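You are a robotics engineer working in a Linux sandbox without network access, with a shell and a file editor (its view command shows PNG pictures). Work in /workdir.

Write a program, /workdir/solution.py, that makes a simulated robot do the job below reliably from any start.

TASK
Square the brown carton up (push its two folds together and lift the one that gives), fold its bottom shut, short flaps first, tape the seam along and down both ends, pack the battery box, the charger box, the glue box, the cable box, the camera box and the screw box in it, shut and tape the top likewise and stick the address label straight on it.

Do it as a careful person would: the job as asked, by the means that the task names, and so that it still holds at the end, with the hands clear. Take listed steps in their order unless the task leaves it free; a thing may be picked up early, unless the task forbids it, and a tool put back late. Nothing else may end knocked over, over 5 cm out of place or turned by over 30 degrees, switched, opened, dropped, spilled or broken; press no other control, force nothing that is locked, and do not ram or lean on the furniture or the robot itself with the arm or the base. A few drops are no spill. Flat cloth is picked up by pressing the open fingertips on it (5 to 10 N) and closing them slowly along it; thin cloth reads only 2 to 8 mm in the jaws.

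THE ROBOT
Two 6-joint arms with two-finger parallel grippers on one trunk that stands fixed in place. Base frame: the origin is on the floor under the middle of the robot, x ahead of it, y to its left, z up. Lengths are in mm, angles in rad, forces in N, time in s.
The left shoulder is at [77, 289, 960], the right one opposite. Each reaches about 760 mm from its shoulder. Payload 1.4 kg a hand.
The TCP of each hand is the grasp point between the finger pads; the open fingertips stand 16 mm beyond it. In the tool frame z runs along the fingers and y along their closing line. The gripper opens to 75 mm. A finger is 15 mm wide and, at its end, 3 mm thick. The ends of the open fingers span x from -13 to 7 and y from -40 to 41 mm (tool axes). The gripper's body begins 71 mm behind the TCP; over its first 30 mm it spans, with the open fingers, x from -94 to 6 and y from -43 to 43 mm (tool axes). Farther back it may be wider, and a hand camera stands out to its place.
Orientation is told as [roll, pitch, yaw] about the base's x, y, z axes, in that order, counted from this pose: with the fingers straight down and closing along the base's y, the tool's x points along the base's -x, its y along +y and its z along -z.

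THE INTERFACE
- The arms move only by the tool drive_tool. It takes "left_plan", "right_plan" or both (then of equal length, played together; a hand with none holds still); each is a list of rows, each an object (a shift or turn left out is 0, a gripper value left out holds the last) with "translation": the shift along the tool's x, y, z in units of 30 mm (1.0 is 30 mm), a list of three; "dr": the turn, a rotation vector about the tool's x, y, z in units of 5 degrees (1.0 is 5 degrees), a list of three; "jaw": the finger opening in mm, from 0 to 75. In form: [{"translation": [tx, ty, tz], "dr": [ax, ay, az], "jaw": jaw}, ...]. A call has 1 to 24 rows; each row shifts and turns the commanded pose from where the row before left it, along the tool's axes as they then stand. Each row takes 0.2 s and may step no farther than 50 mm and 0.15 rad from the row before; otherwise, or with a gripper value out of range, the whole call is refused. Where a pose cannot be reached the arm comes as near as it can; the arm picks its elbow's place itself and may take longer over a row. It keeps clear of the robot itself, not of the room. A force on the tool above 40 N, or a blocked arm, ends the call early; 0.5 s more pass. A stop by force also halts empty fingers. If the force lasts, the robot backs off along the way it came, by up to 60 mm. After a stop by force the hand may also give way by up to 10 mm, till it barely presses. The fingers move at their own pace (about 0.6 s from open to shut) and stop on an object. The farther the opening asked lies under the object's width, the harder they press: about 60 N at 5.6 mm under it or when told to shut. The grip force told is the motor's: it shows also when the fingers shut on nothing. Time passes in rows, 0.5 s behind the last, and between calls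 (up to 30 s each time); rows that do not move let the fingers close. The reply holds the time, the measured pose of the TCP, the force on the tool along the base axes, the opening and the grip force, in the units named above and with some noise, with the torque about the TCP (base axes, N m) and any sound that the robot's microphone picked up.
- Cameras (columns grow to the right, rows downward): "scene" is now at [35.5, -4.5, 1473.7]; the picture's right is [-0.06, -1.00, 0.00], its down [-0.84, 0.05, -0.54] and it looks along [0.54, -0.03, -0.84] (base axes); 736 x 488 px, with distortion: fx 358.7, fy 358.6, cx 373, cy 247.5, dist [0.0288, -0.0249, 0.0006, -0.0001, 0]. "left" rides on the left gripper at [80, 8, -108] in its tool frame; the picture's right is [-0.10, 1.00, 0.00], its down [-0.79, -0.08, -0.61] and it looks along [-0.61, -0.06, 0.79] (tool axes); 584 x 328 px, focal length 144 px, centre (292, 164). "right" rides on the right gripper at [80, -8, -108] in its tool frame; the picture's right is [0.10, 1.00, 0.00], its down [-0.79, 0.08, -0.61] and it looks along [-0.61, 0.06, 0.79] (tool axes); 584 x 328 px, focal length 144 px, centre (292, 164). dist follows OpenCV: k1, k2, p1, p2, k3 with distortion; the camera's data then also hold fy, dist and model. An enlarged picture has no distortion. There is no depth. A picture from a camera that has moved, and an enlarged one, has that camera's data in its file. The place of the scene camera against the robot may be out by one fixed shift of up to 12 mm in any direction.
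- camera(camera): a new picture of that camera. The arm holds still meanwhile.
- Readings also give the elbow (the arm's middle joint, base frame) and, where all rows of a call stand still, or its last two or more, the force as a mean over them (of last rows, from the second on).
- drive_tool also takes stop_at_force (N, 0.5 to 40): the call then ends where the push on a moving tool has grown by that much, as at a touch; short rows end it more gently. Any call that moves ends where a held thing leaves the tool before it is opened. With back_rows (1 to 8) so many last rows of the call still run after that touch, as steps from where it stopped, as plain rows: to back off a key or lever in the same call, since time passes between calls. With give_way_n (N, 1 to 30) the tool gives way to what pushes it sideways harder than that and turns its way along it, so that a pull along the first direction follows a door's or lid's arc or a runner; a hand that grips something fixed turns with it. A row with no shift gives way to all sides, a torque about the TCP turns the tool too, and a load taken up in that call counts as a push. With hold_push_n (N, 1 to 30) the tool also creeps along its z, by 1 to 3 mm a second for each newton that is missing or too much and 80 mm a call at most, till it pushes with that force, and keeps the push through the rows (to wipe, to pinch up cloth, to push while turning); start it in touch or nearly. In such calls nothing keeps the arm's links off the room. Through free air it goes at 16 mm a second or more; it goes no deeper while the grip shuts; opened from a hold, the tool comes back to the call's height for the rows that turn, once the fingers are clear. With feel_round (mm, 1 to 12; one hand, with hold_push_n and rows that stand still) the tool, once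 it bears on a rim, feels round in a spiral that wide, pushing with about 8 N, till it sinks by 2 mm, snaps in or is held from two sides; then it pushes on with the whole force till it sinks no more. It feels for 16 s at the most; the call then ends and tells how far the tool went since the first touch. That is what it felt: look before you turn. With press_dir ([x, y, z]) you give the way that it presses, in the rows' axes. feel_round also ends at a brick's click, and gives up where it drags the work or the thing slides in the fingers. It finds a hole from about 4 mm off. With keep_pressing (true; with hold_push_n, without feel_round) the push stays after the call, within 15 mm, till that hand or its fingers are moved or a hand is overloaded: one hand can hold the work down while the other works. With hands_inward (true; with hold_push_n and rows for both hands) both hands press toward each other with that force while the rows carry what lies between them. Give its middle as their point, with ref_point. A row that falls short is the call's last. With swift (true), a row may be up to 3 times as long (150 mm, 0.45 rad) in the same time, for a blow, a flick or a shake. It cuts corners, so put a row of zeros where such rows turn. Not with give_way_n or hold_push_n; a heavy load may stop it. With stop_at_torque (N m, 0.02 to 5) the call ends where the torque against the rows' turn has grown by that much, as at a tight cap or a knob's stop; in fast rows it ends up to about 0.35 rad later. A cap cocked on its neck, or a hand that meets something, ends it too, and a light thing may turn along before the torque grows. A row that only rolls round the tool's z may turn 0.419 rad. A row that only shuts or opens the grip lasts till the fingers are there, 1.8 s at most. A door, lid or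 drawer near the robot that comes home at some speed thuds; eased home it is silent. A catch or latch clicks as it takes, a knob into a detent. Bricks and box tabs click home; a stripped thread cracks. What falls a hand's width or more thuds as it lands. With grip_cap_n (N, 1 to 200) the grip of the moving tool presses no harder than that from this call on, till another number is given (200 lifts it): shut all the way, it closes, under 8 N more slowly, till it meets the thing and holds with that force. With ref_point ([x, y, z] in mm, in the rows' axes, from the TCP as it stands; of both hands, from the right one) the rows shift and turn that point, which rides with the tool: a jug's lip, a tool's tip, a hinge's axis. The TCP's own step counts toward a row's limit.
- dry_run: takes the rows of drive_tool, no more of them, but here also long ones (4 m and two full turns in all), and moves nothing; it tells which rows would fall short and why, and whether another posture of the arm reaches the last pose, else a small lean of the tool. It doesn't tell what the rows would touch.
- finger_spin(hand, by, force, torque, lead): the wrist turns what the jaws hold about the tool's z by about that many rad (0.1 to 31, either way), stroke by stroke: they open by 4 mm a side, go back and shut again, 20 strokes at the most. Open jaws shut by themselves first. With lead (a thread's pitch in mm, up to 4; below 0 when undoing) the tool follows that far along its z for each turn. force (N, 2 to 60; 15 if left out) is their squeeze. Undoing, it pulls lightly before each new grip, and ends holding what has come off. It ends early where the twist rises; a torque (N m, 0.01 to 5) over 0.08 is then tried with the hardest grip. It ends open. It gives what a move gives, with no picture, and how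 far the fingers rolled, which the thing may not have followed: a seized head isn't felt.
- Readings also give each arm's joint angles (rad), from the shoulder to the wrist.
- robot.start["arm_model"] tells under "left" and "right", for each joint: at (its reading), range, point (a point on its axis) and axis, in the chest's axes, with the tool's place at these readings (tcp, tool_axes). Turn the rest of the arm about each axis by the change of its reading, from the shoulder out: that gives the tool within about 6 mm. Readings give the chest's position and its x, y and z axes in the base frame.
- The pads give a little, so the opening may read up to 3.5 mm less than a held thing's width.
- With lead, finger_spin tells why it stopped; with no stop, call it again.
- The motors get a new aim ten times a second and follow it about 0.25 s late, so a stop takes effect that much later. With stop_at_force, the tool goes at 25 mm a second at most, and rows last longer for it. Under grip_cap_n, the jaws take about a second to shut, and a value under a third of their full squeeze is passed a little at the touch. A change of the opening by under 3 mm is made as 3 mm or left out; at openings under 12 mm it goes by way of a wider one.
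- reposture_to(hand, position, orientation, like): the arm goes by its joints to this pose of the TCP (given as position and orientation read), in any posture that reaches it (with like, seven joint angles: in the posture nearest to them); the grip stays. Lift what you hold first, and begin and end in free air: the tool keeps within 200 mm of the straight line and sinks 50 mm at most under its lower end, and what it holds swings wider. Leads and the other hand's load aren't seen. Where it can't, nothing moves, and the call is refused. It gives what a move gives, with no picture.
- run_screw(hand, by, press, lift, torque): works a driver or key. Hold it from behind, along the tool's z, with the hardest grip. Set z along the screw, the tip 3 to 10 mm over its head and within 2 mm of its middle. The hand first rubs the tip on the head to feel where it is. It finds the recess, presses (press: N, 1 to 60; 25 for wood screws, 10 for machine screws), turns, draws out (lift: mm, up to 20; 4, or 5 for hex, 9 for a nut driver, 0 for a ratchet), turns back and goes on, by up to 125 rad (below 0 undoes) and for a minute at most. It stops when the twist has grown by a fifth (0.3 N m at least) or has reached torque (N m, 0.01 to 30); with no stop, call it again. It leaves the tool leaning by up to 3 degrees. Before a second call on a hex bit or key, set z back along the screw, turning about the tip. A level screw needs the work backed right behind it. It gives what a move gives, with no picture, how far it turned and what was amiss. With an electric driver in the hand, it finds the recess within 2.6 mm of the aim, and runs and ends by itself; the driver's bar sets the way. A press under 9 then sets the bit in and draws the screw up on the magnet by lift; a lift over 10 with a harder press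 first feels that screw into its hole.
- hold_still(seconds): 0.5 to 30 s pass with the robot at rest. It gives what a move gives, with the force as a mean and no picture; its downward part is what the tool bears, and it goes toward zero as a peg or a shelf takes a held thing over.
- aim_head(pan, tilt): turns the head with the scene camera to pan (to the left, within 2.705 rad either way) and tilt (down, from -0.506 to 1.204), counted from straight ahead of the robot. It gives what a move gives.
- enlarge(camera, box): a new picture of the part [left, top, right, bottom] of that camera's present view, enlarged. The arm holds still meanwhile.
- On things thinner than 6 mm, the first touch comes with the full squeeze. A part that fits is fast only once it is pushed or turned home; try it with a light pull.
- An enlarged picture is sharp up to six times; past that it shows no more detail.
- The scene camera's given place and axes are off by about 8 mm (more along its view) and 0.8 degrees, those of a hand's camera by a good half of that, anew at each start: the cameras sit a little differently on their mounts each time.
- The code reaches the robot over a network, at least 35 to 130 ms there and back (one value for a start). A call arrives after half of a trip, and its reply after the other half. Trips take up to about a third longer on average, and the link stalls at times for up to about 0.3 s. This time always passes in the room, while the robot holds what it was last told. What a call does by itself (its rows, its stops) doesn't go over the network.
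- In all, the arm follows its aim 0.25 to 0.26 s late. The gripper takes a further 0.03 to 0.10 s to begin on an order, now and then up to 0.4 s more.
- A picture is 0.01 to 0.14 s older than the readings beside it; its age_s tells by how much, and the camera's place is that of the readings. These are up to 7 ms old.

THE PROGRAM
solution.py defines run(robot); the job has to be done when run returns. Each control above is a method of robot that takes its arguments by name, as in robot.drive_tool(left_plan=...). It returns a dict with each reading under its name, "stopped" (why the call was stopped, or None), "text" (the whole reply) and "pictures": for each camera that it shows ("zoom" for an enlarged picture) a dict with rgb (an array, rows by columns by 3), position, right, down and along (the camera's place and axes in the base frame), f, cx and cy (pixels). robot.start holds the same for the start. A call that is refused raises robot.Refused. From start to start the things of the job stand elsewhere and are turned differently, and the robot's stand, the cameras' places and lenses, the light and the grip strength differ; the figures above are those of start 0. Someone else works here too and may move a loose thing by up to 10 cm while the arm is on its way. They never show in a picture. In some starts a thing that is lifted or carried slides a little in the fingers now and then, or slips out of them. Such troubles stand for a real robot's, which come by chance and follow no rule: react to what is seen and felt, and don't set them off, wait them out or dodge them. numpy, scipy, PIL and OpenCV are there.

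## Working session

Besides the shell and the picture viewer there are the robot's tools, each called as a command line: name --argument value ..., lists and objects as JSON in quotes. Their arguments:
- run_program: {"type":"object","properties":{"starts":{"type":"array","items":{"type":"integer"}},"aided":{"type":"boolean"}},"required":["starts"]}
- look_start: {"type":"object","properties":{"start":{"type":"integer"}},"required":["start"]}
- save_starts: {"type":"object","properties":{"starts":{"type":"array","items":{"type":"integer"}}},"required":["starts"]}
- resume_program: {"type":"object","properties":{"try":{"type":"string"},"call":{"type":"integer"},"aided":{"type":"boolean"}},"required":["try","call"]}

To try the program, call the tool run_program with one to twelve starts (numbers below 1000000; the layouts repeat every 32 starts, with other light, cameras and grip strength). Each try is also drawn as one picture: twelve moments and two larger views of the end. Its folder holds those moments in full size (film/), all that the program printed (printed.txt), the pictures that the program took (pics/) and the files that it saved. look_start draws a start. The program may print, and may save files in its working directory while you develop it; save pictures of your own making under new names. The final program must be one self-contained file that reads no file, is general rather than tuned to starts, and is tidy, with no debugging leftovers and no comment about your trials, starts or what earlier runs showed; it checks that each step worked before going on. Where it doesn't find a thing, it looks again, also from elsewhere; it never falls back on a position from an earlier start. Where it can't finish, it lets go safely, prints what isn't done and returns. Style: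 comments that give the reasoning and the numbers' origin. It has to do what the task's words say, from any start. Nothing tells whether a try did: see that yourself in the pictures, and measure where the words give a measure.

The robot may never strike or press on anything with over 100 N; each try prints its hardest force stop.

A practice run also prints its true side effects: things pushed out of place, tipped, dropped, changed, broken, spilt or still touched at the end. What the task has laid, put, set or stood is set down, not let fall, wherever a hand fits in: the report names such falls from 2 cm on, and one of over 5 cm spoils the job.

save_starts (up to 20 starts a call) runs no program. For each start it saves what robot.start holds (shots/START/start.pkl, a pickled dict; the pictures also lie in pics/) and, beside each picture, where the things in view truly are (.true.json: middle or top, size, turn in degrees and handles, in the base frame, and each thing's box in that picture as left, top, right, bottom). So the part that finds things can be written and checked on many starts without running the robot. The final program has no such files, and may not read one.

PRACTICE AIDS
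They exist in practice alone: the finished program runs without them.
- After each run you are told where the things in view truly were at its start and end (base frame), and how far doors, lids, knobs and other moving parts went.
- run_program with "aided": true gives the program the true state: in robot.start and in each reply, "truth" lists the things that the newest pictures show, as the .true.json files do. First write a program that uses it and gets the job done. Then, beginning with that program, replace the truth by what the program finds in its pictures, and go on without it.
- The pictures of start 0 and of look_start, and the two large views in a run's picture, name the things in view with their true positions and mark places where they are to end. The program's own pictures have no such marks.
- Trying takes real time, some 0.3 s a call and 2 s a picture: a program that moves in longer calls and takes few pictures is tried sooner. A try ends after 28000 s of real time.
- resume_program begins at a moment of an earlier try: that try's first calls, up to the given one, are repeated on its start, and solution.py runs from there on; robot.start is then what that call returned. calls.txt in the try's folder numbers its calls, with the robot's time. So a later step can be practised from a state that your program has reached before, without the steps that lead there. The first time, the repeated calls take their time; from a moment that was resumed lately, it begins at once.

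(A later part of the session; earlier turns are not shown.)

```bash
cd /workdir && cat src/poses.py src/plan.py
```

```text
# ---------------------------------------------------------------- the hands' poses at the carton

def ledge_pose(place, ahead, height):
    """The left fingertip's corner at the near edge of the flat carton, leant so far that the rising flap misses
    it; leant more to the right where the carton is hard to reach."""
    return tip_at(local(place, ahead, -16, height), leaning(place[2], 34, -np.clip(25 - (place[1] + 150) / 4, 25, 45), 90), TIP_CORNER)


def lifting_pose(place, angle, table=TABLE + 2.5):
    """The right fingers as a wedge under the right fold; as that rises they move to the face of its wall."""
    R = leaning(place[2], 10, 40)
    at_fold = local(place, -35, -HALF_LONG - 172 * cos(angle), table + 2 + 172 * sin(angle)) + R[:, 2] * min(4 + angle, 25)
    on_wall = local(place, -20, -HALF_LONG - 150 * cos(angle) - 8 * sin(angle), table + 2 + 150 * sin(angle) - 8 * cos(angle))
    return tip_at(at_fold + (on_wall - at_fold) * np.clip((angle - 60) / 30, 0, 1), R)


def poke_pose(hand, stop, lean, off=0.0):
    """A shut fingertip on an end wall. A stop is the point between the fingertips, the carton's yaw and how far it
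    has been tipped; the lean is forward and inward."""
    (point, yaw, tipped), side = stop, SIDE[hand]
    return tip_at(point + turn(Z, yaw) @ Y * side * (HALF_LONG + 3 + off), leaning(yaw, lean[0] - tipped, -lean[1] * side))


def short_flap_pose(hand, place, top, angle, off=3.0):
    """A fingertip outside a short flap. Past 100 degrees it moves toward the crease and stands more upright,
    to stay clear of the end wall."""
    side, past = SIDE[hand], max(angle - 100, 0)
    arm = 68 - 0.3 * past
    point = local(place, 0, side * (HALF_LONG + 1 - arm * sin(angle) + off * cos(angle)), top - 4 + arm * cos(angle) + off * sin(angle))
    return tip_at(point, leaning(place[2], 5, -side * (28 - 0.3 * past), 90 * side))


def long_flap_pose(hand, place, top, angle, off=3.0):
    """The left fingertip outside the near long flap, the right one outside the far flap, leant as its reach needs."""
    side, arm = SIDE[hand], 70 - 0.2 * max(angle - 50, 0)
    point = local(place, -side * (HALF_WIDE + 2 - arm * sin(angle) + off * cos(angle)), 5 * side - 5, top - 1 + arm * cos(angle) + off * sin(angle))
    forward = 10 if hand == "left" else np.clip(6 + (math.hypot(place[0] + 25, place[1] + 280) - 450) / 2.5, 6, 24)
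    return tip_at(point, leaning(place[2], forward, -48 * side, 90 * side))


def straddle_pose(place, top, above):
    """The open left fingers astride the seam, one on each long flap. They stand as upright as the arm's reach
    allows: so they can press hardest."""
    lean = max(25 + (math.hypot(place[0] - 60, place[1] - 300) - 550) / 5, 21) + above / 6
    return tip_at(local(place, 0, 45, top + 1 + above), leaning(place[2], 0, -lean, 90), TIP_CORNER)


def pin_pose(place, top, above):
    """The left fingertip on the far flap, beside the roller's track."""
    return tip_at(local(place, 66, 30, top + above), leaning(place[2] - 142, 52, 0, -90))


def peering_pose(place, top):
    """The right hand beside the far right end wall, which the scene camera cannot see."""
    return tip_at(local(place, 30, -210, top), leaning(place[2], 60, 0))


def taping_pose(place, held, along, height, pitch, aside=0.0):
    """The right hand level, across the seam, with the gun's head down and pitched toward the way it goes. The
    place given is the roller's; held is the gun's pose in the tool frame."""
    gun = tip_at(local(place, aside, along, height), leaning(place[2], 90, 0, pitch) @ TAPE_GRIP[1].T, ROLLER)
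    return compose(gun, inverse(held))


def gun_balls(held):
    balls = np.array([(*ROLL, 56), (*ROLLER, 14), (*(ROLL + ROLLER) / 2, 30), (-110, HANDLE_Y, 0, 17), (-142, HANDLE_Y, 0, 17)])
    return np.column_stack([balls[:, :3] @ held[1].T + held[0], balls[:, 3]])


def box_balls(name, held):
    length, width, height = BOXES[name]
    points = np.array([(x * (length - height) / 2, y * (width - height) / 2, height / 2) for x in (-1, 0, 1) for y in (-1, 1)])
    return np.column_stack([points @ held[1].T + held[0], np.full(6, height / 2)])


def hand_for(name):
    return "right" if name == "gun" else "left"


def frame_of(name, state):
    return on_table(state, GUN_HEIGHT if name == "gun" else TABLE)


def grasps_for(name, upright=False):
    """Tool poses in a thing's own frame, the plainest first. For packing only nearly upright ones will do; they hold
    a box 18 mm off its middle, so that the hand's bulk and its camera both fit between the carton's ends."""
    if name == "gun":
        return [TAPE_GRIP] + [(CARRY_GRIP[0], leaning(0, forward, 0)) for forward in (0, 15, 30, 40) if not upright]
    length, _, height = BOXES[name]
    leans = [(10, 0)] if upright else [(f * s, side) for side in (0, 9, -9) for f in range(0, 51, 10) for s in (1, -1)]
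    yaws = (0, 180) if upright or length > 60 else (0, 180, 90, 270)
    return [tip_at(turn(Z, yaw) @ vec(18 * upright, 0, max(height - 15, 5 + 10 * abs(sin(forward)))), leaning(yaw, forward, side))
            for forward, side in leans for yaw in yaws]


def width_in(name, grasp):
    """How wide the thing is between the fingers."""
    return 21.0 if name == "gun" else BOXES[name][1 if abs(grasp[1][1, 1]) > 0.7 else 0]


# Where each box goes: how far ahead of the carton's middle, on which other box, and how far the hand leans for it
# to get its bulk past the wall. The ends stay free for the short flaps to swing in.
LANES = {"battery": (-3, (), 0), "charger": (54, (), 22), "glue": (-55, (), -14),
         "cable": (-3, ("battery",), 0), "camera": (50, ("charger",), 18), "screw": (-3, ("battery", "cable"), 0)}


def packing_pose(place, name, grasp):
    """The left hand lengthwise in the carton, camera to the left: only so does it fit in."""
    ahead, under, lean = LANES[name]
    height = TABLE + 2 * CARD + sum(BOXES[other][2] for other in under) + BOXES[name][1] / 2 * abs(sin(lean))
    K = turn(Z, place[2]) @ turn(Y, -lean) @ turn(Z, 90 if grasp[1][0, 0] > 0 else -90)
    return compose((local(place, ahead, 0, height), K), grasp)


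def entry_pose(place, lean):
    """A held box just over the open top flaps."""
    return tip_at(local(place, 0, -12, MIDDLE[3] + HALF_HIGH + FLAP + 42), leaning(place[2], lean * 2 / 3, -lean, 90))


def label_pose(place, along, height, roll, lean=55):
    """The left fingers slanting down toward the label, one over and one under it."""
    return tip_at(local(place, along, 0, height), leaning(place[2], lean, 0, roll))


def label_spot(place):
    """On the near long flap, long side along the seam, as the board shows it."""
    return vec(*local(place, -42, 0, 0)[:2], place[2] - 90)


def dab_pose(spot, along, across, above=0.0):
    """The right fingertip on the label."""
    return tip_at(local(spot, along, across, TOP[3] + above), leaning(spot[2], -25, 25))


def poke_point(place, tipped, offset):
    """The point between the fingertips: so far from the walls' middle toward the top flaps."""
    return local(place, 0, 0, MIDDLE[tipped]) + turn(Z, place[2]) @ turn(Y, 90 * tipped) @ X * offset


def moving_way(start, end, tipped):
    """Stops that lift the carton just off the table, held over its centre of mass, and set it down elsewhere."""
    a, b = (poke_point(place, tipped, (0, -10, 0, 18)[tipped]) for place in (start, end))
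    return [(a, start[2], 0)] + [(a + (b - a) * t + 7 * Z, start[2] + (end[2] - start[2]) * t, 0) for t in (0, 0.25, 0.5, 0.75, 1)] + [(b, end[2], 0)]


def tipping_way(start, end, tipped):
    """Stops that turn the carton a quarter round its centre of mass, its lowest edge 20 mm over the table."""
    offset = 13 if tipped else 0
    a, b = poke_point(start, tipped, offset), poke_point(end, tipped + 1, offset)
    way = [(a, start[2], 0)]
    for angle in range(0, 91, 15):
        point = a + (b - a) * angle / 90
        point[2] = TABLE + 20 + (a[2] - TABLE) * cos(angle) + (b[2] - TABLE) * sin(angle)
        way.append((point, start[2] + (end[2] - start[2]) * angle / 90, angle))
    return way + [(b - Z, end[2], 90)]


def squeeze_for(way):
    """Newtons on each end wall: turning the carton over in the air needs more than shifting it."""
    return 10.0 if way[-1][2] else 8.0


def flat_between(a, b, t):
    """The flat carton part of the way from one place to another, turning about its own middle."""
    start, end = local(a, 0, -HALF_WIDE, 0), local(b, 0, -HALF_WIDE, 0)
    yaw = a[2] + wrap(b[2] - a[2]) * t
    return vec(*local((*(start + (end - start) * t)[:2], yaw), 0, HALF_WIDE, 0)[:2], yaw)


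def flat_footprint(place, left=HALF_LONG):
    return footprint(place, (-HALF_HIGH - FLAP, HALF_HIGH + FLAP), (-HALF_LONG - 2 * HALF_WIDE, left))


# ---------------------------------------------------------------- where to work

# The carton slides at about a third of the force that holds it down, and the tape needs 5 N on its walls.
LEDGE_PUSH, HOLD_PUSH = vec(2, 0, -10), vec(0, 0, -18)


class Plan:
    """The work places. Each is the one nearest to a handy spot at which all the poses of its step are in reach and
    clear of the fixtures. keep_out is the space that the steps need, as balls; loose things must leave it."""

    def __init__(self, scene):
        self.scene, self.near = scene, scene.world["table"][0][0]
        self.fixtures, self.keep_out = scene.fixtures(), np.zeros((0, 4))
        flat, handy = scene.world["carton"][:3], vec(np.clip(self.near + 110, 400, 430), -50, 0)
        xs, ys = range(340, 461, 15), range(-5, -171, -15)
        self.tipping = self.choose(places_near(handy, xs, ys, [0]), self.tipping_needs)
        # Both arms reach a seam only when it runs slantwise, from far right to near left.
        self.taping = self.choose(places_near(vec(430, -105, 44), range(400, 451, 10), range(-75, -136, -10), (41, 44, 47)), self.taping_needs)
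        self.packing = self.choose([self.tipping] + places_near(self.tipping, xs, ys, [0]), self.packing_needs)
        self.keep_out_when_square = self.keep_out
        options = places_near(flat, range(425, 561, 15), range(-60, -261, -20), (-8, 0, 8, 16))
        self.squaring = self.choose([flat] + options if abs(flat[2]) < 20 else options, self.squaring_needs)
        self.drag_route(flat)

    def choose(self, places, needs):
        """needs gives what the carton covers, a first rating and the poses, each with its push and its load."""
        best = -math.inf

        def rating(place):
            nonlocal best
            covered, mark, poses = needs(place)
            mark = min(mark, gap(covered, self.fixtures) / 12)
            for hand, pose, push, carried in poses if mark > best else ():
                mark = min(mark, self.scene.room(hand, pose, self.fixtures, push, carried=carried))
                if mark <= best:
                    break
            best = max(best, mark)
            return mark

        place, _ = best_of(places, rating)
        covered, _, poses = needs(place)
        self.keep_out = np.vstack([self.keep_out, covered, *(arm_balls(hand, pose, 0, carried) for hand, pose, _, carried in poses)])
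        self.keep_out = self.keep_out[self.keep_out[:, 2] - self.keep_out[:, 3] < TABLE + 75]
        return place

    def support(self, place, least):
        """The rating of a place that must be at least so far from the table's near edge."""
        return (place[0] - self.near - least) / 15

    def pokes(self, way, blocks):
        """For each hand the lean with which it can follow these stops, and the worse of the two ratings."""
        tips = way[-1][2] > 0
        leans = [(forward, inward) for inward in (42, 36, 50, 58) for forward in ((70, 64, 76, 58) if tips else (40, 55, 65, 25, 10))]

        def rating(hand, lean):
            mark = math.inf
            for stop, off in ((way[0], 40), (way[-1], 40), (way[0], 0), (way[len(way) // 2], 0), (way[-1], 0)):
                push = turn(Z, stop[1]) @ Y * -SIDE[hand] * (0 if off else squeeze_for(way))
                mark = min(mark, self.scene.room(hand, poke_pose(hand, stop, lean, off), blocks, push))
                if mark < -1:
                    break
            return mark

        found = both(lambda hand: best_of(leans, functools.partial(rating, hand)))
        return both(lambda hand: found[hand][0]), min(mark for _, mark in found.values())

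    def poking(self, way):
        leans, _ = self.pokes(way, self.fixtures)
        for hand, stop, off in itertools.product(HANDS, (way[0], way[-1]), (0, 40)):
            yield hand, poke_pose(hand, stop, leans[hand], off), turn(Z, stop[1]) @ Y * -SIDE[hand] * (0 if off else squeeze_for(way)), EMPTY

    @staticmethod
    def folding(place, top):
        for hand in HANDS:
            for angle, off in ((0, 18), (90, 3)):
                for pose_of in (short_flap_pose, long_flap_pose):
                    yield hand, shifted(pose_of(hand, place, top, angle, off), (0 if angle else 35) * Z), (0, 0, 0), EMPTY

    def squaring_needs(self, place):
        def poses():
            yield "left", ledge_pose(place, -150, TABLE), (0, 0, -3), EMPTY
            yield "left", ledge_pose(place, -129, TABLE + CARD), LEDGE_PUSH, EMPTY
            for angle in (0, 30, 148):
                yield "right", lifting_pose(place, angle), (0, 0, 0), EMPTY
            yield "right", shifted(lifting_pose(place, 0), -20 * Y), (0, 0, 0), EMPTY
            yield from self.poking(moving_way(place, self.tipping, 0))
        return flat_footprint(place, HALF_LONG + 70), self.support(place, 150), poses()

    def tipping_needs(self, place):
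        def poses():
            yield from self.folding(place, TOP[1])
            for tipped in (0, 1):
                yield from self.poking(tipping_way(place, place, tipped))
        return footprint(place, (-148, 148), (-126, 126)), self.support(place, 50), poses()

    def taping_needs(self, place):
        """The roller pushes the carton along by up to 25 mm, so the last wall may stand at 160."""
        held = gun_in_hand(np.zeros(6))
        leaving = ((160, 10, -55), (160, -54, -58), (205, -58, -25), (205, 55, -25))

        def poses():
            for tipped, top in TOP.items():
                for along, up, pitch in ((-165, -55, 25), (-130, 12, 25), *leaving):
                    yield "right", taping_pose(place, held, along, top + up, pitch), (0, 0, 0), gun_balls(held)
                for pose_of, above in ((straddle_pose, 75), (pin_pose, 30)):
                    yield "left", pose_of(place, top, 0), HOLD_PUSH, EMPTY
                    yield "left", pose_of(place, top, above), (0, 0, 0), EMPTY
                yield from self.poking(moving_way(self.tipping, place, tipped))

        # The robot keeps its arms 25 mm farther apart than their balls need; the gun may come 10 mm into them.
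        pinning, between = arm_balls("left", pin_pose(place, TOP[1], 0), 0), math.inf
        for pose in (taping_pose(place, held, along, TOP[1] + up, pitch) for along, up, pitch in leaving):
            between = min(between, gap_between(pinning, arm_balls("right", pose, 22)) - 25, gap_between(pinning, gun_balls(compose(pose, held))) + 10)
        covered = np.vstack([footprint((*place[:2], yaw), (-92, 92), (-126, 150)) for yaw in (0, place[2] / 2, place[2])])
        return covered, min(self.support(place, 65), between / 12), poses()

    def packing_needs(self, place):
        def poses():
            yield from self.folding(place, TOP[3])
            yield "left", entry_pose(place, 24), (0, 0, 0), EMPTY
            for name in BOXES:
                yield "left", packing_pose(place, name, grasps_for(name, upright=True)[0]), (0, 0, 0), EMPTY
        return footprint(place, (-92, 92), (-126, 126)), self.support(place, 40), poses()

    def label_grasp(self, place):
        """The roll and lean with which the left hand gets at the label past the shut carton, and their rating."""
        label, carton = self.scene.world["label"], (*on_table(place, MIDDLE[3]), vec(HALF_WIDE, HALF_LONG, HALF_HIGH) + CARD)
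        return best_of([(roll, lean) for lean in (55, 65, 45, 75) for roll in (90, -90)], lambda grasp: min(
            *(self.scene.room("left", label_pose(label, along, LABEL_HEIGHT, *grasp), [carton], jaw=26) for along in (-95, LABEL_GRIP)),
            *(self.scene.room("left", label_pose(label_spot(place), along, TOP[3] + up, grasp[0]), []) for along, up in ((-11, 110), (-85, 8)))))

    def labelling_needs(self, place):
        def poses():
            yield "right", dab_pose(label_spot(place), -42, 22), (0, 0, -4), EMPTY
            yield "right", dab_pose(label_spot(place), 42, 22, 40), (0, 0, 0), EMPTY
            yield from self.poking(moving_way(self.taping, place, 3))
        return footprint(place, (-92, 92), (-126, 126)), min(self.support(place, 65), self.label_grasp(place)[1]), poses()

    def drag_route(self, start):
        """Where the flat carton is dragged to: straight to the squaring place, or by way of one other."""
        end, blocks = self.squaring, self.fixtures + STAND
        if distance(start, end) < 1:
            return []
        least = min(10, *(gap(flat_footprint(place), blocks) for place in (start, end)))

        def swept(stops):
            return [flat_between(a, b, t) for a, b in zip([start] + stops, stops) for t in np.linspace(0, 1, 2 + int(distance(a, b) / 30))]

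        def rating(stops):
            return min(min(1.3 + (gap(flat_footprint(place), blocks) - least) / 10, (local(place, 0, -HALF_WIDE, 0)[0] - self.near - 80) / 15)
                       for place in swept(stops))

        halfway = flat_between(start, end, 0.5)
        detours = places_near(halfway, halfway[0] + np.arange(-90, 31, 30), halfway[1] + np.arange(-120, 61, 30), (start[2], halfway[2], end[2]))
        stops, _ = best_of([[end]] + [[via, end] for via in detours], rating)
        self.keep_out = np.vstack([self.keep_out, *map(flat_footprint, swept(stops))])
        return stops

    def grasp_room(self, name, state, grasp, blocks):
        """The rating of a grasp on a thing at this place, with the fingers open, and of the pose above it."""
        hand, pose = hand_for(name), compose(frame_of(name, state), grasp)
        jaw = width_in(name, grasp) + 14
        mark = self.scene.room(hand, pose, blocks, jaw=jaw, carried=EMPTY)
        return mark if mark < -1 else min(mark, self.scene.room(hand, shifted(pose, 55 * Z), blocks, jaw=jaw, carried=EMPTY))

    def out_of_the_way(self, name, state):
        """The rating of a place for a box or the gun: below 0 in the way of the work, 0.3 or more outside it, the
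        more the better it can be taken upright when its turn comes."""
        mark = gap(self.keep_out, [self.scene.block_of(name, state)]) / 8
        if mark < 0.3:
            return mark - 0.3
        standing = (*on_table(self.packing, TABLE + 95), vec(HALF_WIDE + 8, HALF_LONG + 8, 95))
        blocks = self.scene.blocks(name, "carton") + [standing]
        return np.clip(0.5 + best_of(grasps_for(name, upright=True), lambda grasp: self.grasp_room(name, state, grasp, blocks))[1], 0.3, mark)

    def parking(self, name, grasp):
        """The best place for a thing that will be held with this grasp, and its rating."""
        (near, right), (_, left) = self.scene.world["table"]
        state, others = self.scene.world[name], self.scene.blocks(name)
        if name == "gun":
            options = places_near(state, np.arange(near + 60, 690, 30), np.arange(max(right + 110, -760), -330, 30), range(-10, 101, 15))
        else:
            # Filling up from the near left corner leaves the most room for the rest.
            corner = vec(near, min(left, 480), 0)
            options = places_near(corner, np.arange(near + 35, 560, 15), np.arange(corner[1] - 30, 0, -15), [0])
            options = [option + (0, 0, yaw) for option in options for yaw in (0, 180, -90, 90, -45, 135)]

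        def rating(option):
            middle, K, half = self.scene.block_of(name, option)
            extent = np.abs(K) @ half
            mark = 1.0 if name == "gun" else min(option[0] - extent[0] - near, left - option[1] - extent[1]) / 8
            if mark >= 0:
                mark = min(mark, (gap(footprint(option, (-half[0], half[0]), (-half[1], half[1])), others) - 12) / 10)
            if mark >= 0:
                mark = min(mark, self.grasp_room(name, option, grasp, others))
            return mark - 100 if mark < 0 else min(mark, self.out_of_the_way(name, option))

        return best_of(options, rating)
```

```bash
cd /workdir && cat src/scene.py src/room.py src/things.py
```

```text
# ---------------------------------------------------------------- what is where

# Here the arms are out of the scene camera's way.
REST = both(lambda hand: (vec(150, 540 * SIDE[hand], 1000), leaning(60 * SIDE[hand], 0, 0)))
# Pan and tilt of the head: the first shows the whole table, the others are for a second look.
HEAD = ((-0.15, 1.0), (0.2, 1.0), (-0.5, 0.95))
# Fingertip places and leanings from which the left hand looks at the table (mirrored for the right one).
# They turn every joint far enough to tell its zero from the others'.
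SURVEY = (((330, 260, 900), (-20, 0, 0, 0)), ((400, 130, 880), (-30, 5, 0, -70)), ((400, 60, 900), (-35, 10, 0, 70)),
          ((430, -20, 900), (-45, 25, 25, 0)), ((350, 120, 900), (-30, 10, -35, 20)), ((450, 60, 930), (-40, 65, 0, 90)),
          ((280, 120, 900), (-45, -12, 0, -30)), ((400, 80, 900), (0, 20, -42, 0)))
# A thing counts as seen when this share of its outline lies on edges of the right colour.
SEEN = 0.5


class Scene:
    """What is known about the things on the table, and moves that keep clear of them."""

    def __init__(self, robot, arms):
        self.robot, self.arms, self.grey = robot, arms, {}
        self.world = {key: np.zeros(len(spread)) for key, spread in ERRORS.items()}
        self.world.update({name: np.zeros(3) for name in ("gun", *BOXES)}, slip=np.zeros(6),
                          label=vec(0, 0, 0, LABEL_HEIGHT), carton=vec(0, 0, 0, 2, *[0] * 9))
        self.on_table, self.feeder, self.overview = set(), None, None

    def look(self, camera, box=None):
        if box is None:
            picture = self.robot.camera(camera=camera)["pictures"][camera]
        else:
            picture = self.robot.enlarge(camera=camera, box=box)["pictures"]["zoom"]
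        view = View(picture, camera, self.arms.reply)
        # The cameras keep their exposure, so the table's grey is measured once.
        if camera not in self.grey:
            self.grey[camera] = view.table_grey(self.world)
        view.balance(self.grey[camera])
        if camera == "scene":
            view.hide(np.vstack([arm_balls(hand, self.arms.pose(hand), self.arms.width(hand)) for hand in HANDS]), self.world)
        return view

    def look_closer(self, *names):
        """An enlarged scene picture of these things, with 20 px to spare around them."""
        self.overview.q = both(lambda hand: read_joints(self.arms.reply, hand))
        corners = np.vstack([points for name in names for _, points in self.overview.shape(name, self.world)])
        pixels, size = self.overview.pixels(corners, self.world), vec(*self.overview.light.shape[::-1])
        half = size / 2 * np.clip(((np.ptp(pixels, axis=0) + 40) / size).max(), 0.2, 1)
        middle = np.clip((pixels.min(0) + pixels.max(0)) / 2, half, size - half)
        return self.look("scene", [int(edge) for edge in (*(middle - half), *(middle + half))])

    def aim(self, pan, tilt):
        self.robot.aim_head(pan=pan, tilt=tilt)
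        self.overview = self.look("scene")

    def locate(self, name, views, spread=(15, 15, 8), play=25):
        """Correct a thing's state from these views. False, with the state as it was, if it is not there."""
        before = self.world[name]
        if fit(self.world, views, [name], {name: spread}, (play, 10, 4)) > SEEN:
            return True
        self.world[name] = before
        return False

    def seek(self, name, fresh=True):
        """Seek a flat thing on the whole table, if need be with the head turned elsewhere."""
        for aim in HEAD:
            fresh = fresh or aim != HEAD[0]
            if fresh:
                self.aim(*aim)
            place, score = search(self.overview, self.world, name, (self.on_table | {"board"}) - {name})
            self.world[name] = np.r_[place, self.world[name][3:]]
            found = score > 0.3 and self.locate(name, [self.look_closer(name) if fresh else self.overview], (25, 25, 12), 40)
            if found:
                break
        if aim != HEAD[0]:
            self.aim(*HEAD[0])
        self.on_table = self.on_table | {name} if found else self.on_table - {name}
        return found

    def find(self, name, fresh=True):
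        if not self.seek(name, fresh):
            raise Failed(f"the {name} is not in sight")

    def turn_right_way_round(self, view):
        """The flat carton's upper layer has a dark slot 170 mm from its left fold and 240 from its right one."""
        state = self.world["carton"]

        def darkness(y):
            line = [[local(state, x, y + across, TABLE + 13) for across in range(-9, 10)] for x in (-120, -100, -80, 80, 100, 120)]
            return -np.nanmean(np.min(lookup(view.light, view.pixels(np.array(line), self.world)), axis=1))

        if darkness(-HALF_LONG) > darkness(HALF_LONG - 2 * HALF_WIDE):
            self.world["carton"] = np.r_[local(state, 0, -2 * HALF_WIDE, 0)[:2], wrap(state[2] + 180), state[3:]]

    def survey(self):
        """Find everything, then let both hands look at it: one fit of all the pictures gives the things' places
        together with the errors of the cameras and the arms."""
        world, marks = self.world, ["carton", *BOXES]
        self.rest()
        self.aim(*HEAD[0])
        world["table"] = find_table(self.overview, world)
        world["board"] = find_board(self.overview, world)
        for name in ("gun", "carton", "label", *BOXES):
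            self.find(name, fresh=False)
        self.feeder = world["label"][:3]
        views = [self.look_closer("carton", "gun"), self.look_closer("label", *BOXES)]
        self.turn_right_way_round(views[0])
        for hand in HANDS:
            own, mirror = [], vec(SIDE[hand], 1, SIDE[hand], SIDE[hand])
            for (x, y, z), lean in SURVEY:
                self.go(hand, tip_at(vec(x, y if hand == "left" else -y - 80, z), leaning(*mirror * lean)))
                own.append(self.look(hand))
            self.rest(hand)
            fit(world, own, marks + ["fingers"], {key: ERRORS[key] for key in (hand, hand + " camera")}, (40, 20, 10))
            views += own
        if fit(world, views, marks + ["fingers"], {**ERRORS, **dict.fromkeys(marks, (30, 30, 10))}, (8, 5, 3)) < 0.6:
            raise Failed("the cameras do not agree on where the things are")
        for hand in HANDS:
            self.arms.arm[hand].calibrate(world[hand])
        world["table"], world["board"] = find_table(self.overview, world), find_board(self.overview, world)
        if not (self.locate("gun", views[:1]) and self.locate("label", views[1:2])):
            raise Failed("the tape gun or the label is not where it was first seen")
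        self.feeder = world["label"][:3]

    def fixtures(self):
        """The blocks that stay: the board, made thick, and the feeder with the label that juts from it."""
        if self.feeder is None:
            return []
        middle, K, half = cuboid(shape_of("board", *self.world["board"]), turn(Z, self.world["board"][2]) @ turn(Y, BOARD_LEAN))
        return [(middle + 40 * K[:, 0], K, half + 40 * X), (local(self.feeder, 14, 0, TABLE + 38), turn(Z, self.feeder[2]), vec(72, 60, 38))]

    def block_of(self, name, state=None):
        state = self.world[name] if state is None else state
        if name in BOXES:
            return (*on_table(state, TABLE + BOXES[name][2] / 2), vec(*BOXES[name]) / 2)
        if name == "gun":
            return (*on_table(state, GUN_HEIGHT), vec(155, 64, 29))
        return cuboid(shape_of(name, *state), turn(Z, state[2]))

    def blocks(self, *but):
        return self.fixtures() + [self.block_of(name) for name in self.on_table - {"label", *but}]

    def room(self, hand, pose, blocks, push=(0, 0, 0), jaw=0.0, carried=None):
        """1 or more where a pose is well within reach and clear of the blocks, below 0 where it cannot be taken.
        The robot tests its stand against the command, which lies beyond the pose by the bend of the joints."""
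        arm = self.arms.arm[hand]
        q = arm.joints(*pose)
        if slack(q) < 0:
            return slack(q) / 0.1
        q = q + arm.bend(q, vec(*push))
        return min(slack(q) / 0.1, gap(arm_balls(hand, pose_for(hand, q), jaw), STAND) / 12,
                   gap(arm_balls(hand, pose, jaw, arm.carried if carried is None else carried), blocks) / 12)

    def go(self, hand, pose, jaw=None, but=()):
        """A free move: straight in the joints if that is clear, else raised, else drawn in toward the shoulder."""
        arms, arm = self.arms, self.arms.arm[hand]
        start, end, drawn_in = arm.q, arm.joints(*pose), arm.joints(*REST[hand])
        if slack(end) < 0:
            raise Failed(f"the {hand} hand cannot reach {np.round(pose[0])}")
        other = HANDS[hand == "left"]
        other_arm = arm_balls(other, arms.goal(other), arms.width(other), arms.arm[other].carried)
        blocks, width = self.blocks(*but) + STAND + [TABLE_TOP], max(arms.width(hand), jaw or 0)
        pace = 0.6 if len(arm.carried) else 1.0

        def raised(q, by):
            return np.clip(q + vec(0, -by, 0, by, 0, 0), np.minimum(q, LOW + 0.05), np.maximum(q, HIGH - 0.05))

        def rating(route):
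            path = [arm.goal] + arms.arc(hand, route, 0.6)
            gaps = np.array([min(gap(balls, blocks), gap_between(balls, other_arm) - 20)
                             for balls in (arm_balls(hand, step, width, arm.carried) for step in path)])
            # 20 mm are wanted, except near an end that has less itself.
            steps = np.arange(len(path))
            return 1.2 + (gaps - np.minimum(20, np.minimum(gaps[0] + 4 * steps, gaps[-1] + 4 * steps[::-1]))).min() / 10

        routes = [[start, end]] + [[start, raised(start, a), raised(end, b), end]
                                   for a, b in ((0, 0.15), (0.15, 0), (0.15, 0.15), (0, 0.3), (0.3, 0), (0.3, 0.3), (0.5, 0.5))]
        routes += [[start, raised(start, a), np.r_[start[0], drawn_in[1:]], np.r_[end[0], drawn_in[1:]], raised(end, a), end] for a in (0.2, 0.4)]
        route, mark = best_of(routes, rating)
        if mark < -1.5:
            raise Failed(f"the {hand} hand has no clear way to {np.round(pose[0])}")
        arm.trim[:] = 0
        arms.play({hand: arms.arc(hand, route, pace)}, jaw=None if jaw is None else {hand: jaw}, push={hand: np.zeros(3)})

    def rest(self, *hands):
        for hand in hands or HANDS:
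            if apart(self.arms.goal(hand), REST[hand])[0] > 30 or self.arms.width(hand) > 5:
                self.go(hand, REST[hand], jaw=0)

    def see_carton(self, *others):
        """Look at the standing carton. If it is not as expected, seek it at the middle of the brown patch, turned
        either way, and also in the other given states."""
        state = self.world["carton"]
        spread = (15, 15, 8, 6, *np.where(state[4:12] == 90, 3, 12))
        if self.locate("carton", [self.look_closer("carton")], spread):
            return
        self.aim(*HEAD[0])
        brown = patches(from_above(self.overview, self.world, self.overview.likeliest("card"), TABLE + 90) > 0.5, 150 ** 2)
        found = []
        for guess, turned in itertools.product((state, *others) if brown else (), range(-45, 46, 15)):
            trial = {**self.world, "carton": np.r_[brown[0].mean(0), guess[2] + turned, guess[3:]]}
            found.append((fit(trial, [self.overview], ["carton"], {"carton": (50, 50, 12, 25, *spread[4:])}, (60, 25, 10, 4)), trial["carton"]))
        self.world["carton"] = max(found, key=lambda pair: pair[0], default=(0, state))[1]
        if not self.locate("carton", [self.look_closer("carton")], spread):
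            self.world["carton"] = state
            raise Failed("the carton is not in sight as it should be")

    def sees_inside(self, name):
        """Whether the left hand, over the open carton, sees that box's colour on 6 square cm of its inside."""
        view = self.look("left")
        spots = np.array([[local(self.world["carton"], a, b, TABLE + 30) for a in range(-80, 81, 3)] for b in range(-110, 111, 3)])
        like = lookup(view.likeliest(material_of(name)).astype(np.float32), view.pixels(spots, self.world))
        return np.sum(like > 0.4) * 3 ** 2 > 600

    def sees_tape(self, top):
        """Whether the card is redder in the middle than beside it, all along the seam and down both end walls. The
        tape's ratio of red to green is 8 to 23 % above the card's."""
        place, from_head = self.world["carton"], self.look_closer("carton")
        self.go("right", peering_pose(place, top))
        from_hand = self.look("right")
        self.rest("right")

        def redness(view, stations, *asides):
            points = np.array([[local(place, aside, *station) for aside in asides] for station in stations])
            return lookup(np.log((view.rgb[..., 0] + 1) / (view.rgb[..., 1] + 1)), view.pixels(points, self.world)).mean(1)

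        seam = [(along, top) for along in range(-100, 101, 25)]
        near, far = ([(end * (HALF_LONG + CARD), top - down) for down in (18, 32)] for end in (1, -1))
        more = np.concatenate([redness(*seen, -11, -7, 7, 11) - redness(*seen, -60, -45, 45, 60) for seen in ((from_head, seam + near), (from_hand, far))])
        self.dbg = more
        return bool(np.all(more > 0.04))


# ---------------------------------------------------------------- keeping clear

# A finger as balls (x, y from its pad, z, radius), then the gripper's body and the camera on its stalk.
FINGER_BALLS = np.array([(-8, 1, 12, 4), (2, 1, 12, 4), (-20, 3, -15, 6), (0, 3, -15, 6), (-55, 8, -55, 8), (-3, 8, -55, 8), (-35, 25, -55, 8)])
BODY_BALLS = np.array([(-44 + r * cos(a), 0.85 * r * sin(a), z, 12) for z, r in ((-81, 38), (-100, 38), (-135, 28), (-166, 25)) for a in range(0, 360, 45)]
                      + [(30, 0, -112, 10), (55, 0, -112, 10), (83, 0, -112, 22)])
# The robot's own stand and the post of its head, as far as the robot keeps its arms off them.
STAND = [(vec(0, 0, 429), np.eye(3), vec(158, 430, 429)), (vec(-60, 0, 1100), np.eye(3), vec(40, 40, 400))]
TABLE_TOP = vec(600, 0, TABLE - 50), np.eye(3), vec(420, 1100, 50)


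def tip_at(point, R, tip=TIP):
    return point - R @ tip, R


def local(place, *point):
    """A point given ahead of and left of a place (x, y, yaw), and by its height over the floor."""
    return vec(place[0], place[1], 0) + turn(Z, place[2]) @ vec(*point)


def cuboid(shape, K):
    """Middle, axes and half sizes of the block with these axes that holds the shape."""
    corners = np.vstack([points for _, points in shape]) @ K
    return K @ (corners.max(0) + corners.min(0)) / 2, K, np.ptp(corners, axis=0) / 2


def arm_balls(hand, pose, width, carried=EMPTY):
    """Balls (x, y, z, radius) that cover the hand, what it carries, and the arm."""
    finger = FINGER_BALLS + (0, width / 2, 0, 0)
    balls = np.vstack([finger, finger * (1, -1, 1, 1), BODY_BALLS, carried])
    balls[:, :3] = balls[:, :3] @ pose[1].T + pose[0]
    q = joints_for(hand, *pose)
    if q is None:
        return balls
    swung, fore = from_rotvec(-SIDE[hand] * q[0] * Z), q[1] + q[2] - FORE_BEND
    upper, forearm = (length * swung @ vec(math.sin(angle), 0, math.cos(angle)) for length, angle in ((UPPER, q[1]), (FORE, fore)))
    elbow, wrist = vec(60, 300 * SIDE[hand], 960) + 20 * swung @ X + upper, pose[0] - pose[1] @ TCP_FROM_WRIST
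    links = [(*(elbow - upper * t), 50) for t in (0.25, 0.5, 0.75, 1)] + [(*(elbow + forearm * t), 50 - 10 * t) for t in (0, 0.25, 0.5, 0.75, 1)]
    # The wrist's motor juts out square to the last link.
    motor = np.cross(wrist - elbow - forearm, swung @ Y) / WRIST_LINK
    return np.vstack([balls, links, (*wrist, 40), (*(wrist + 36 * motor), 30), (*(wrist + 66 * motor), 32)])


def gap(balls, blocks):
    """The least distance between any ball and any block; negative where they overlap."""
    least = 1000.0
    for middle, K, half in blocks:
        beyond = np.abs((balls[:, :3] - middle) @ K) - half
        least = min(least, (np.linalg.norm(np.maximum(beyond, 0), axis=1) + np.minimum(beyond.max(1), 0) - balls[:, 3]).min())
    return least


def gap_between(balls, others):
    return (np.linalg.norm(balls[:, None, :3] - others[:, :3], axis=2) - balls[:, 3:] - others[:, 3]).min()


def footprint(place, ahead, left):
    """Balls just over the table that fill these two ranges, ahead of and left of a place."""
    spans = [np.linspace(low + 10, high - 10, int((high - low) / 22) + 1) for low, high in (ahead, left)]
    points = np.array([(a, b, TABLE + 12) for a in spans[0] for b in spans[1]])
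    return np.column_stack([points @ turn(Z, place[2]).T + vec(*place[:2], 0), np.full(len(points), 10.0)])


def best_of(options, rating):
    """The first option that is rated 1 or more, else the best one; and its rating."""
    best = (None, -math.inf)
    for option in options:
        mark = rating(option)
        if mark > best[1]:
            best = option, mark
        if mark >= 1:
            break
    return best


def places_near(place, xs, ys, yaws):
    """A grid of places, those nearest to the given one first; a degree counts like 3 mm."""
    return sorted((vec(*option) for option in itertools.product(xs, ys, yaws)), key=lambda option: distance(option, place))


def distance(a, b):
    return math.hypot(a[0] - b[0], a[1] - b[1], 3 * wrap(a[2] - b[2]))


# ---------------------------------------------------------------- the things' shapes

CORNERS = np.array(list(itertools.product((0, 1), repeat=3)), float)
# Length, width and height, in the order of packing.
BOXES = {"battery": (88, 52, 18), "charger": (72, 46, 34), "glue": (104, 30, 26),
         "cable": (84, 44, 24), "camera": (56, 42, 22), "screw": (58, 38, 20)}
# The carton: half its inner length and width, half a wall's height, flap length and card thickness.
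HALF_LONG, HALF_WIDE, HALF_HIGH, FLAP, CARD = 120.0, 85.0, 51.0, 86.0, 3.6
# Height of the walls' middle when it rests on a long wall, the open top flaps, the other wall, the bottom.
MIDDLE = TABLE + vec(HALF_WIDE + CARD, HALF_HIGH + FLAP - 1, HALF_WIDE + CARD, HALF_HIGH + 1.5)
# Height of the shut flaps when the carton is upside down, and when it is upright.
TOP = {tipped: MIDDLE[tipped] + HALF_HIGH + 3 for tipped in (1, 3)}
WALLS, TIPPED = 3, 12
BOARD, BOARD_LEAN = (420.0, 297.0), 25.0
# The label juts 24 mm from its feeder; the fingertips take the first 12.
LABEL, LABEL_HEIGHT, LABEL_GRIP = (114.0, 76.0), 815.0, -45.0
# The tape gun, seen from above with the handle toward -x, from the middle of its bounding box.
ROLL, ROLL_RADIUS, HUB_RADIUS, ROLLER, HANDLE_Y = vec(36.5, 10, 0), 53.5, 37.0, vec(142.5, -49, 0), -17.0
GUN_HEIGHT, GUN_WEIGHT, GUN_BALANCE = TABLE + 29, 4.4, vec(20, 0, 0)
# Tool poses in the gun's frame. Only with the camera toward the gun's head does the arm reach the whole seam.
CARRY_GRIP = vec(-70, HANDLE_Y, 0), leaning(0, 0, 0)
TAPE_GRIP = vec(-55, HANDLE_Y, 0), leaning(0, 0, 0, 180)


def block(low, high):
    return np.asarray(low, float) + CORNERS * np.subtract(high, low)


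def on_table(state, height):
    """The pose of a thing whose state begins with x, y and yaw."""
    return vec(state[0], state[1], height), turn(Z, state[2])


def placed(parts, pose):
    return [part @ pose[1].T + pose[0] for part in parts]


def material_of(box):
    return "white" if box == "charger" else box


def box_shape(name, state):
    """The white box shows against the table by its bright top alone, the others by their colour."""
    (length, width, height), material = BOXES[name], material_of(name)
    foot = height if material == "white" else 0
    part = block((-length / 2, -width / 2, foot), (length / 2, width / 2, height))
    return [(material, p) for p in placed([part], on_table(state, TABLE))]


def label_shape(state):
    """The state is x, y, yaw and height."""
    half = vec(*LABEL, 0) / 2
    return [("white", p) for p in placed([block(-half, half)], on_table(state, state[3]))]


def board_shape(state):
    half = BOARD[0] / 2
    foot, K = on_table(state, TABLE)
    return [("white", p) for p in placed([block((0, -half, 0), (3, half, BOARD[1]))], (foot, K @ turn(Y, BOARD_LEAN)))]


def gun_shape(pose):
    ring = np.array([(cos(a), sin(a), 0) for a in range(0, 360, 12)])
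    roll, hub = np.vstack([ROLL + ROLL_RADIUS * ring + z * Z for z in (-24.5, 24.5)]), ROLL + HUB_RADIUS * ring + 24.5 * Z
    handle = block((-150, HANDLE_Y - 9.6, -16), (-22, HANDLE_Y + 9.6, 13.5))
    return list(zip(("tape", "red", "red"), placed([roll, hub, handle], pose)))


def finger_shape(pose):
    """The shut fingers as their own camera sees them: half widths along the tool's z, on the side toward it."""
    rungs = np.array([[(7, y, z), (7, -y, z)] for y, z in ((1.2, 10.1), (6.2, -16.5), (22.9, -56.7))])
    return [("black", p) for p in placed([np.vstack(rungs[:2]), np.vstack(rungs[1:])], pose)]


def carton_shape(state):
    """The state is x, y, yaw, the angle of the walls (0 flat, 90 square) and the flaps' angles (0 open,
    90 shut): left, back, right and front at the bottom, then at the top. The carton begins lying on its
    front wall, bottom toward -x; the last entry tells how often it has been tipped away from the robot."""
    tipped = round(state[TIPPED])
    lean = 2 * HALF_WIDE * vec(0, -cos(state[3]), sin(state[3]))
    hinges = [vec(0, HALF_LONG, -HALF_WIDE), vec(0, HALF_LONG, -HALF_WIDE) + lean,
              vec(0, -HALF_LONG, -HALF_WIDE) + lean, vec(0, -HALF_LONG, -HALF_WIDE)]
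    parts = []
    for side in range(4):
        start, run = hinges[side], hinges[(side + 1) % 4] - hinges[side]
        along = unit(run)
        out, high = np.cross(along, X), HALF_HIGH - (4 if side % 2 == 0 else 0)
        parts.append(start - high * X + CORNERS @ [2 * high * X, run, CARD * out])
        for end, angle in ((-1, state[4 + side]), (1, state[8 + side])):
            edge, face = end * cos(angle) * X - sin(angle) * out, end * sin(angle) * X + cos(angle) * out
            root = start + 3 * along + end * high * X + CARD / 2 * (out - face)
            parts.append(root + CORNERS @ [FLAP * edge, run - 6 * along, CARD * face])
    middle, K = on_table(state, MIDDLE[tipped])
    return [("card", p) for p in placed(parts, (middle, K @ turn(Y, 90 * tipped)))]


@functools.lru_cache(64)
def shape_of(name, *state):
    if name in BOXES:
        return box_shape(name, state)
    if name == "gun":
        return gun_shape(on_table(state, GUN_HEIGHT))
    return {"carton": carton_shape, "label": label_shape, "board": board_shape}[name](state)
```

```bash
cd /workdir && cat src/dbg.py tmp/x_a.py rs.sh mk.sh; cat tmp/ed.py; sed -n 1,60p src/core.py
```

```text
# ======== development logging (never part of the final file)
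import copy, pickle, time, traceback
np.set_printoptions(precision=1, suppress=True, linewidth=250)
LOGF = open('log.txt', 'w'); REC = {'views': {}, 'fits': [], 'states': []}; TRUTH = {}; NOW = {'n': 0, 't': 0, 'depth': 0}
def log(*a):
    print(f"[{NOW['n']:3d} {NOW['t']:4.0f}]" + ' ' * NOW['depth'], *a, file=LOGF, flush=True)
class Spy:
    def __init__(s, robot): s._r = robot; s.start = robot.start; s.Refused = robot.Refused
    def __getattr__(s, name):
        f = getattr(s._r, name)
        def g(**k):
            r = f(**k); NOW['n'] += 1; NOW['t'] = r.get('t', NOW['t'])
            for t in r.get('truth', []): TRUTH[t['name'].replace('brown carton ', '')] = dict(t, n=NOW['n'])
            return r
        return g
def true_of(name):
    if name == 'carton':
        s = ''
        if 'inside' in TRUTH: s += f"inside {TRUTH['inside'].get('top')} {TRUTH['inside'].get('yaw')} "
        for k, t in TRUTH.items():
            if 'now' in t and t['n'] == NOW['n'] and k != 'back wall': s += ''.join(w[0] for w in k.replace(' flap', '').split()) + f"={t['now']:.0f} "
        return s
    t = TRUTH.get({'gun': 'red tape gun', 'slip': 'red tape gun', 'label': 'address label'}.get(name, name + ' box'))
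    return t and f"{t.get('centre')} {t.get('yaw')} tilt {t.get('tilt')} @{t['n']}"
_look = Scene.look
def look(self, camera, box=None):
    v = _look(self, camera, box); v.n = NOW['n']
    REC['views'][v.n] = {k: x for k, x in vars(v).items() if k not in ('rgb', 'light', 'tint', 'matches')}; REC['grey'] = self.grey
    return v
Scene.look = look
_fit = fit
def fit(world, views, names, free, plays):
    before = copy.deepcopy(world); t0 = time.process_time(); share = _fit(world, views, names, free, plays)
    REC['fits'].append((NOW['n'], before, [v.n for v in views], names, free, plays, share, copy.deepcopy(world)))
    if len(names) == 1: log(f'FIT {names[0]} {share:.2f}', [v.n for v in views], world[names[0]], '| true', true_of(names[0]))
    else: log(f'FIT {share:.2f} cpu {time.process_time() - t0:.1f}', {k: world[k] for k in free if k in ERRORS})
    return share
WATCH = []
def true_roller(arms):
    g = TRUTH['red tape gun']; p, R = arms.pose('right'); c = np.array(g['centre']); d = unit(c - g['handles'][0]); z = -R[:, 2]; z = unit(z - d * (z @ d))
    gx = from_rotvec(-z * math.atan2(18, 93.5)) @ d
    return c + 141.5 * gx - 50.5 * np.cross(z, gx), gx
def watch_carton(arms): return '| ' + true_of('carton')
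def watch_roller(arms):
    t = TRUTH['inside']; K = turn(Z, wrap(t['yaw'], 180) + 90); p, gx = true_roller(arms); g = K.T @ gx
    return f"| roller {np.round(K.T @ (p - t['top'])).astype(int)} g{math.degrees(math.atan2(g[1], -g[2])):.0f} skew{math.degrees(g[0]):.0f} in {t['top']} {t['yaw']}"
def force_of(arms, h):
    a = arms.arm[h]; q = read_joints(arms.reply, h); c = joints_for(h, *a.sent)
    if c is None: return np.zeros(3)
    w = 1 / (stiction(q) * STIFFNESS); tau = (c - q - a.bend(q, 0 * Z)) * STIFFNESS
    return np.linalg.lstsq(a.lever(q, a.point) * w[:, None], tau * w, rcond=None)[0]
def lead_of(arms, h, sent):
    q = joints_for(h, *sent); d = apart(sent, read_pose(arms.reply, h))[0]
    j = 0 if q is None else np.abs(q - read_joints(arms.reply, h)).max()
    return f' LEAD{d:.0f}/{j:.2f}' if (d > 78 or j > 0.19) and np.any(arms.arm[h].push) else ''
_send = Arms.send
def send(self, commands, jaw, options):
    try: _send(self, commands, jaw, options)
    finally:
        r = self.reply
        log(f'm{len(commands) - 1}', *(f"{h[0]}:{np.round(self.spot(h)).astype(int)} lag{np.round(self.lag(h)).astype(int)} P{np.round(self.arm[h].push).astype(int)} w{self.width(h):.0f}{lead_of(self, h, commands[-1][h])}" for h in commands[0]),
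            r['stopped'] or '', *(v for k, v in r.items() if 'sound' in k or 'heard' in k or 'reach' in k), *(w(self) for w in WATCH))
Arms.send = send
def traced(name, f):
    def g(self, *a, **k):
        log('>', name, *(x for x in a if isinstance(x, (str, int)) or (isinstance(x, np.ndarray) and x.size < 5))); NOW['depth'] += 1
        try: return f(self, *a, **k)
        except Exception as e:
            log('EXC', name, repr(e)); raise
        finally: NOW['depth'] -= 1
    return g
for _n in ('look_round make_room take put park slide_flat hold_ledge square_once carry draw_in fold_short_flaps crease_long_flaps see_gun_in_hand shut_long_flaps lay_tape tape pack '
           'take_label stick_label return_gun back_off').split():
    if hasattr(Job, _n): setattr(Job, _n, traced(_n, getattr(Job, _n)))
STOP_AFTER = None
_attempt = Job.attempt
def attempt(self, name, step):
    log('=====', name)
    REC['states'].append((NOW['n'], name, pickle.dumps((self.world, {h: vars(a) for h, a in self.arms.arm.items()}, self.scene.on_table, self.scene.feeder, self.scene.grey,
                                                        self.held, self.packed, self.gun_home, self.plan and {k: v for k, v in vars(self.plan).items() if k != 'scene'}))))
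    try: ok = _attempt(self, name, step)
    except Exception:
        log(traceback.format_exc()); print(traceback.format_exc()[-700:]); ok = False
    if name == 'look round' and ok:
        REC['world'] = copy.deepcopy(self.world); p = self.plan
        log('PLAN', p.tipping, p.taping, p.packing, p.squaring, 'table', self.world['table'].ravel(), 'board', self.world['board'])
        for k in ('carton', 'gun', 'label', *BOXES): log(k, self.world[k][:3], true_of(k))
    pickle.dump(REC, open('rec.pkl', 'wb'))
    return ok and name != STOP_AFTER
Job.attempt = attempt
OLDS = None
_steps = Job.steps
def steps(self):
    s = _steps(self)
    if not OLDS: return s
    OLD = min(OLDS, key=lambda o: abs(o[0] - self.robot.start['t']))
    import base64
    world, arm, self.scene.on_table, self.scene.feeder, self.scene.grey, self.held, self.packed, self.gun_home, plan = pickle.loads(base64.b64decode(OLD[2]))
    self.world.update(world); self.plan = Plan.__new__(Plan); vars(self.plan).update(plan, scene=self.scene)
    for h in HANDS:
        vars(self.arms.arm[h]).update(arm[h]); log(h, 'off', apart(self.arms.pose(h), self.arms.goal(h)))
    self.scene.aim(*HEAD[0])
    return s[[name for name, _ in s].index(OLD[1]):]
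Job.steps = steps
_run = run
def run(robot):
    _run(Spy(robot))
_sg=Job.see_gun_in_hand
def see_gun_in_hand(self):
    r=_sg(self);self.scene.look('scene');WATCH[:]=[watch_roller];return r
Job.see_gun_in_hand=see_gun_in_hand
_put=Job.put
def put(self,*a):
    WATCH[:]=[];_put(self,*a)
Job.put=put
_tp=Scene.sees_tape
def sees_tape(self,top):
    r=_tp(self,top);log('TAPE',r,np.round(self.dbg*100));return r
Scene.sees_tape=sees_tape
_fs=Job.fold
def fold(self,*a):
    _fs(self,*a);log('FOLDED',true_of('carton'))
Job.fold=fold
#!/bin/bash
# rs.sh "RUN RUN.." "step name" [files]: build for resume_program at the start of that step of these runs (prints the call numbers)
cd /workdir; t=$1; s=$2; shift; shift
python3 - "$t" "$s" <<'P'
import pickle,base64,sys,glob
out=[]
for r in sys.argv[1].split():
  for d in sorted(glob.glob(f'/workdir/runs/{r}*')):
    found=[x for x in pickle.load(open(d+'/rec.pkl','rb'))['states'] if x[1]==sys.argv[2]]
    if not found: continue
    n,name,st=found[0]
    t=[float(l[1:l.index(']')].split()[1]) for l in open(d+'/log.txt') if '===== '+name in l][0]
    out.append((t,name,base64.b64encode(st)));print(d,'call',n,'t',t)
open('/workdir/tmp/old.py','w').write(f'OLDS={out!r}\n')
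P
./mk.sh src/dbg.py tmp/old.py "$@"
#!/bin/bash
# mk.sh [extra files]: build solution.py from src (+ dev extras)
cd /workdir; ./build.sh src/core.py src/bot.py src/things.py src/see.py src/find.py src/room.py src/poses.py src/scene.py src/plan.py src/job.py "$@"
def sub(f,a,b,n=1):
    s=open(f'/workdir/src/{f}.py').read();assert s.count(a)==n,(f,a,s.count(a));open(f'/workdir/src/{f}.py','w').write(s.replace(a,b))
def between(f,a,b,new):
    s=open(f'/workdir/src/{f}.py').read();i=s.index(a);j=s.index(b,i+1);open(f'/workdir/src/{f}.py','w').write(s[:i]+new+s[j:])
import contextlib
import functools
import itertools
import math

import cv2
import numpy as np
from scipy.linalg import block_diag
from scipy.spatial.transform import Rotation

TABLE = 740.0
X, Y, Z = np.eye(3)
DOWN = np.diag([-1.0, 1.0, -1.0])
LEVEL = np.column_stack([-Z, Y, X])
HANDS = ("left", "right")
SIDE = {"left": 1.0, "right": -1.0}


def vec(*a):
    return np.array(a, float)


def both(of_hand):
    return {hand: of_hand(hand) for hand in HANDS}


def unit(v):
    return np.asarray(v, float) / np.linalg.norm(v)


def sin(degrees):
    return math.sin(math.radians(degrees))


def cos(degrees):
    return math.cos(math.radians(degrees))


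def heading(v):
    return math.degrees(math.atan2(v[1], v[0]))


def turn(axis, degrees):
    return from_rotvec(axis * math.radians(degrees))


def rotvec(R):
    return Rotation.from_matrix(R).as_rotvec()


def from_rotvec(v):
    return cv2.Rodrigues(np.asarray(v, float))[0]


def leaning(yaw, forward, leftward, roll=0.0):
    """Fingers down, then leant forward and to the left of the heading yaw, then rolled about themselves."""
    return turn(Z, yaw) @ turn(Y, -forward) @ turn(X, leftward) @ DOWN @ turn(Z, roll)


def compose(pose, inner):
```

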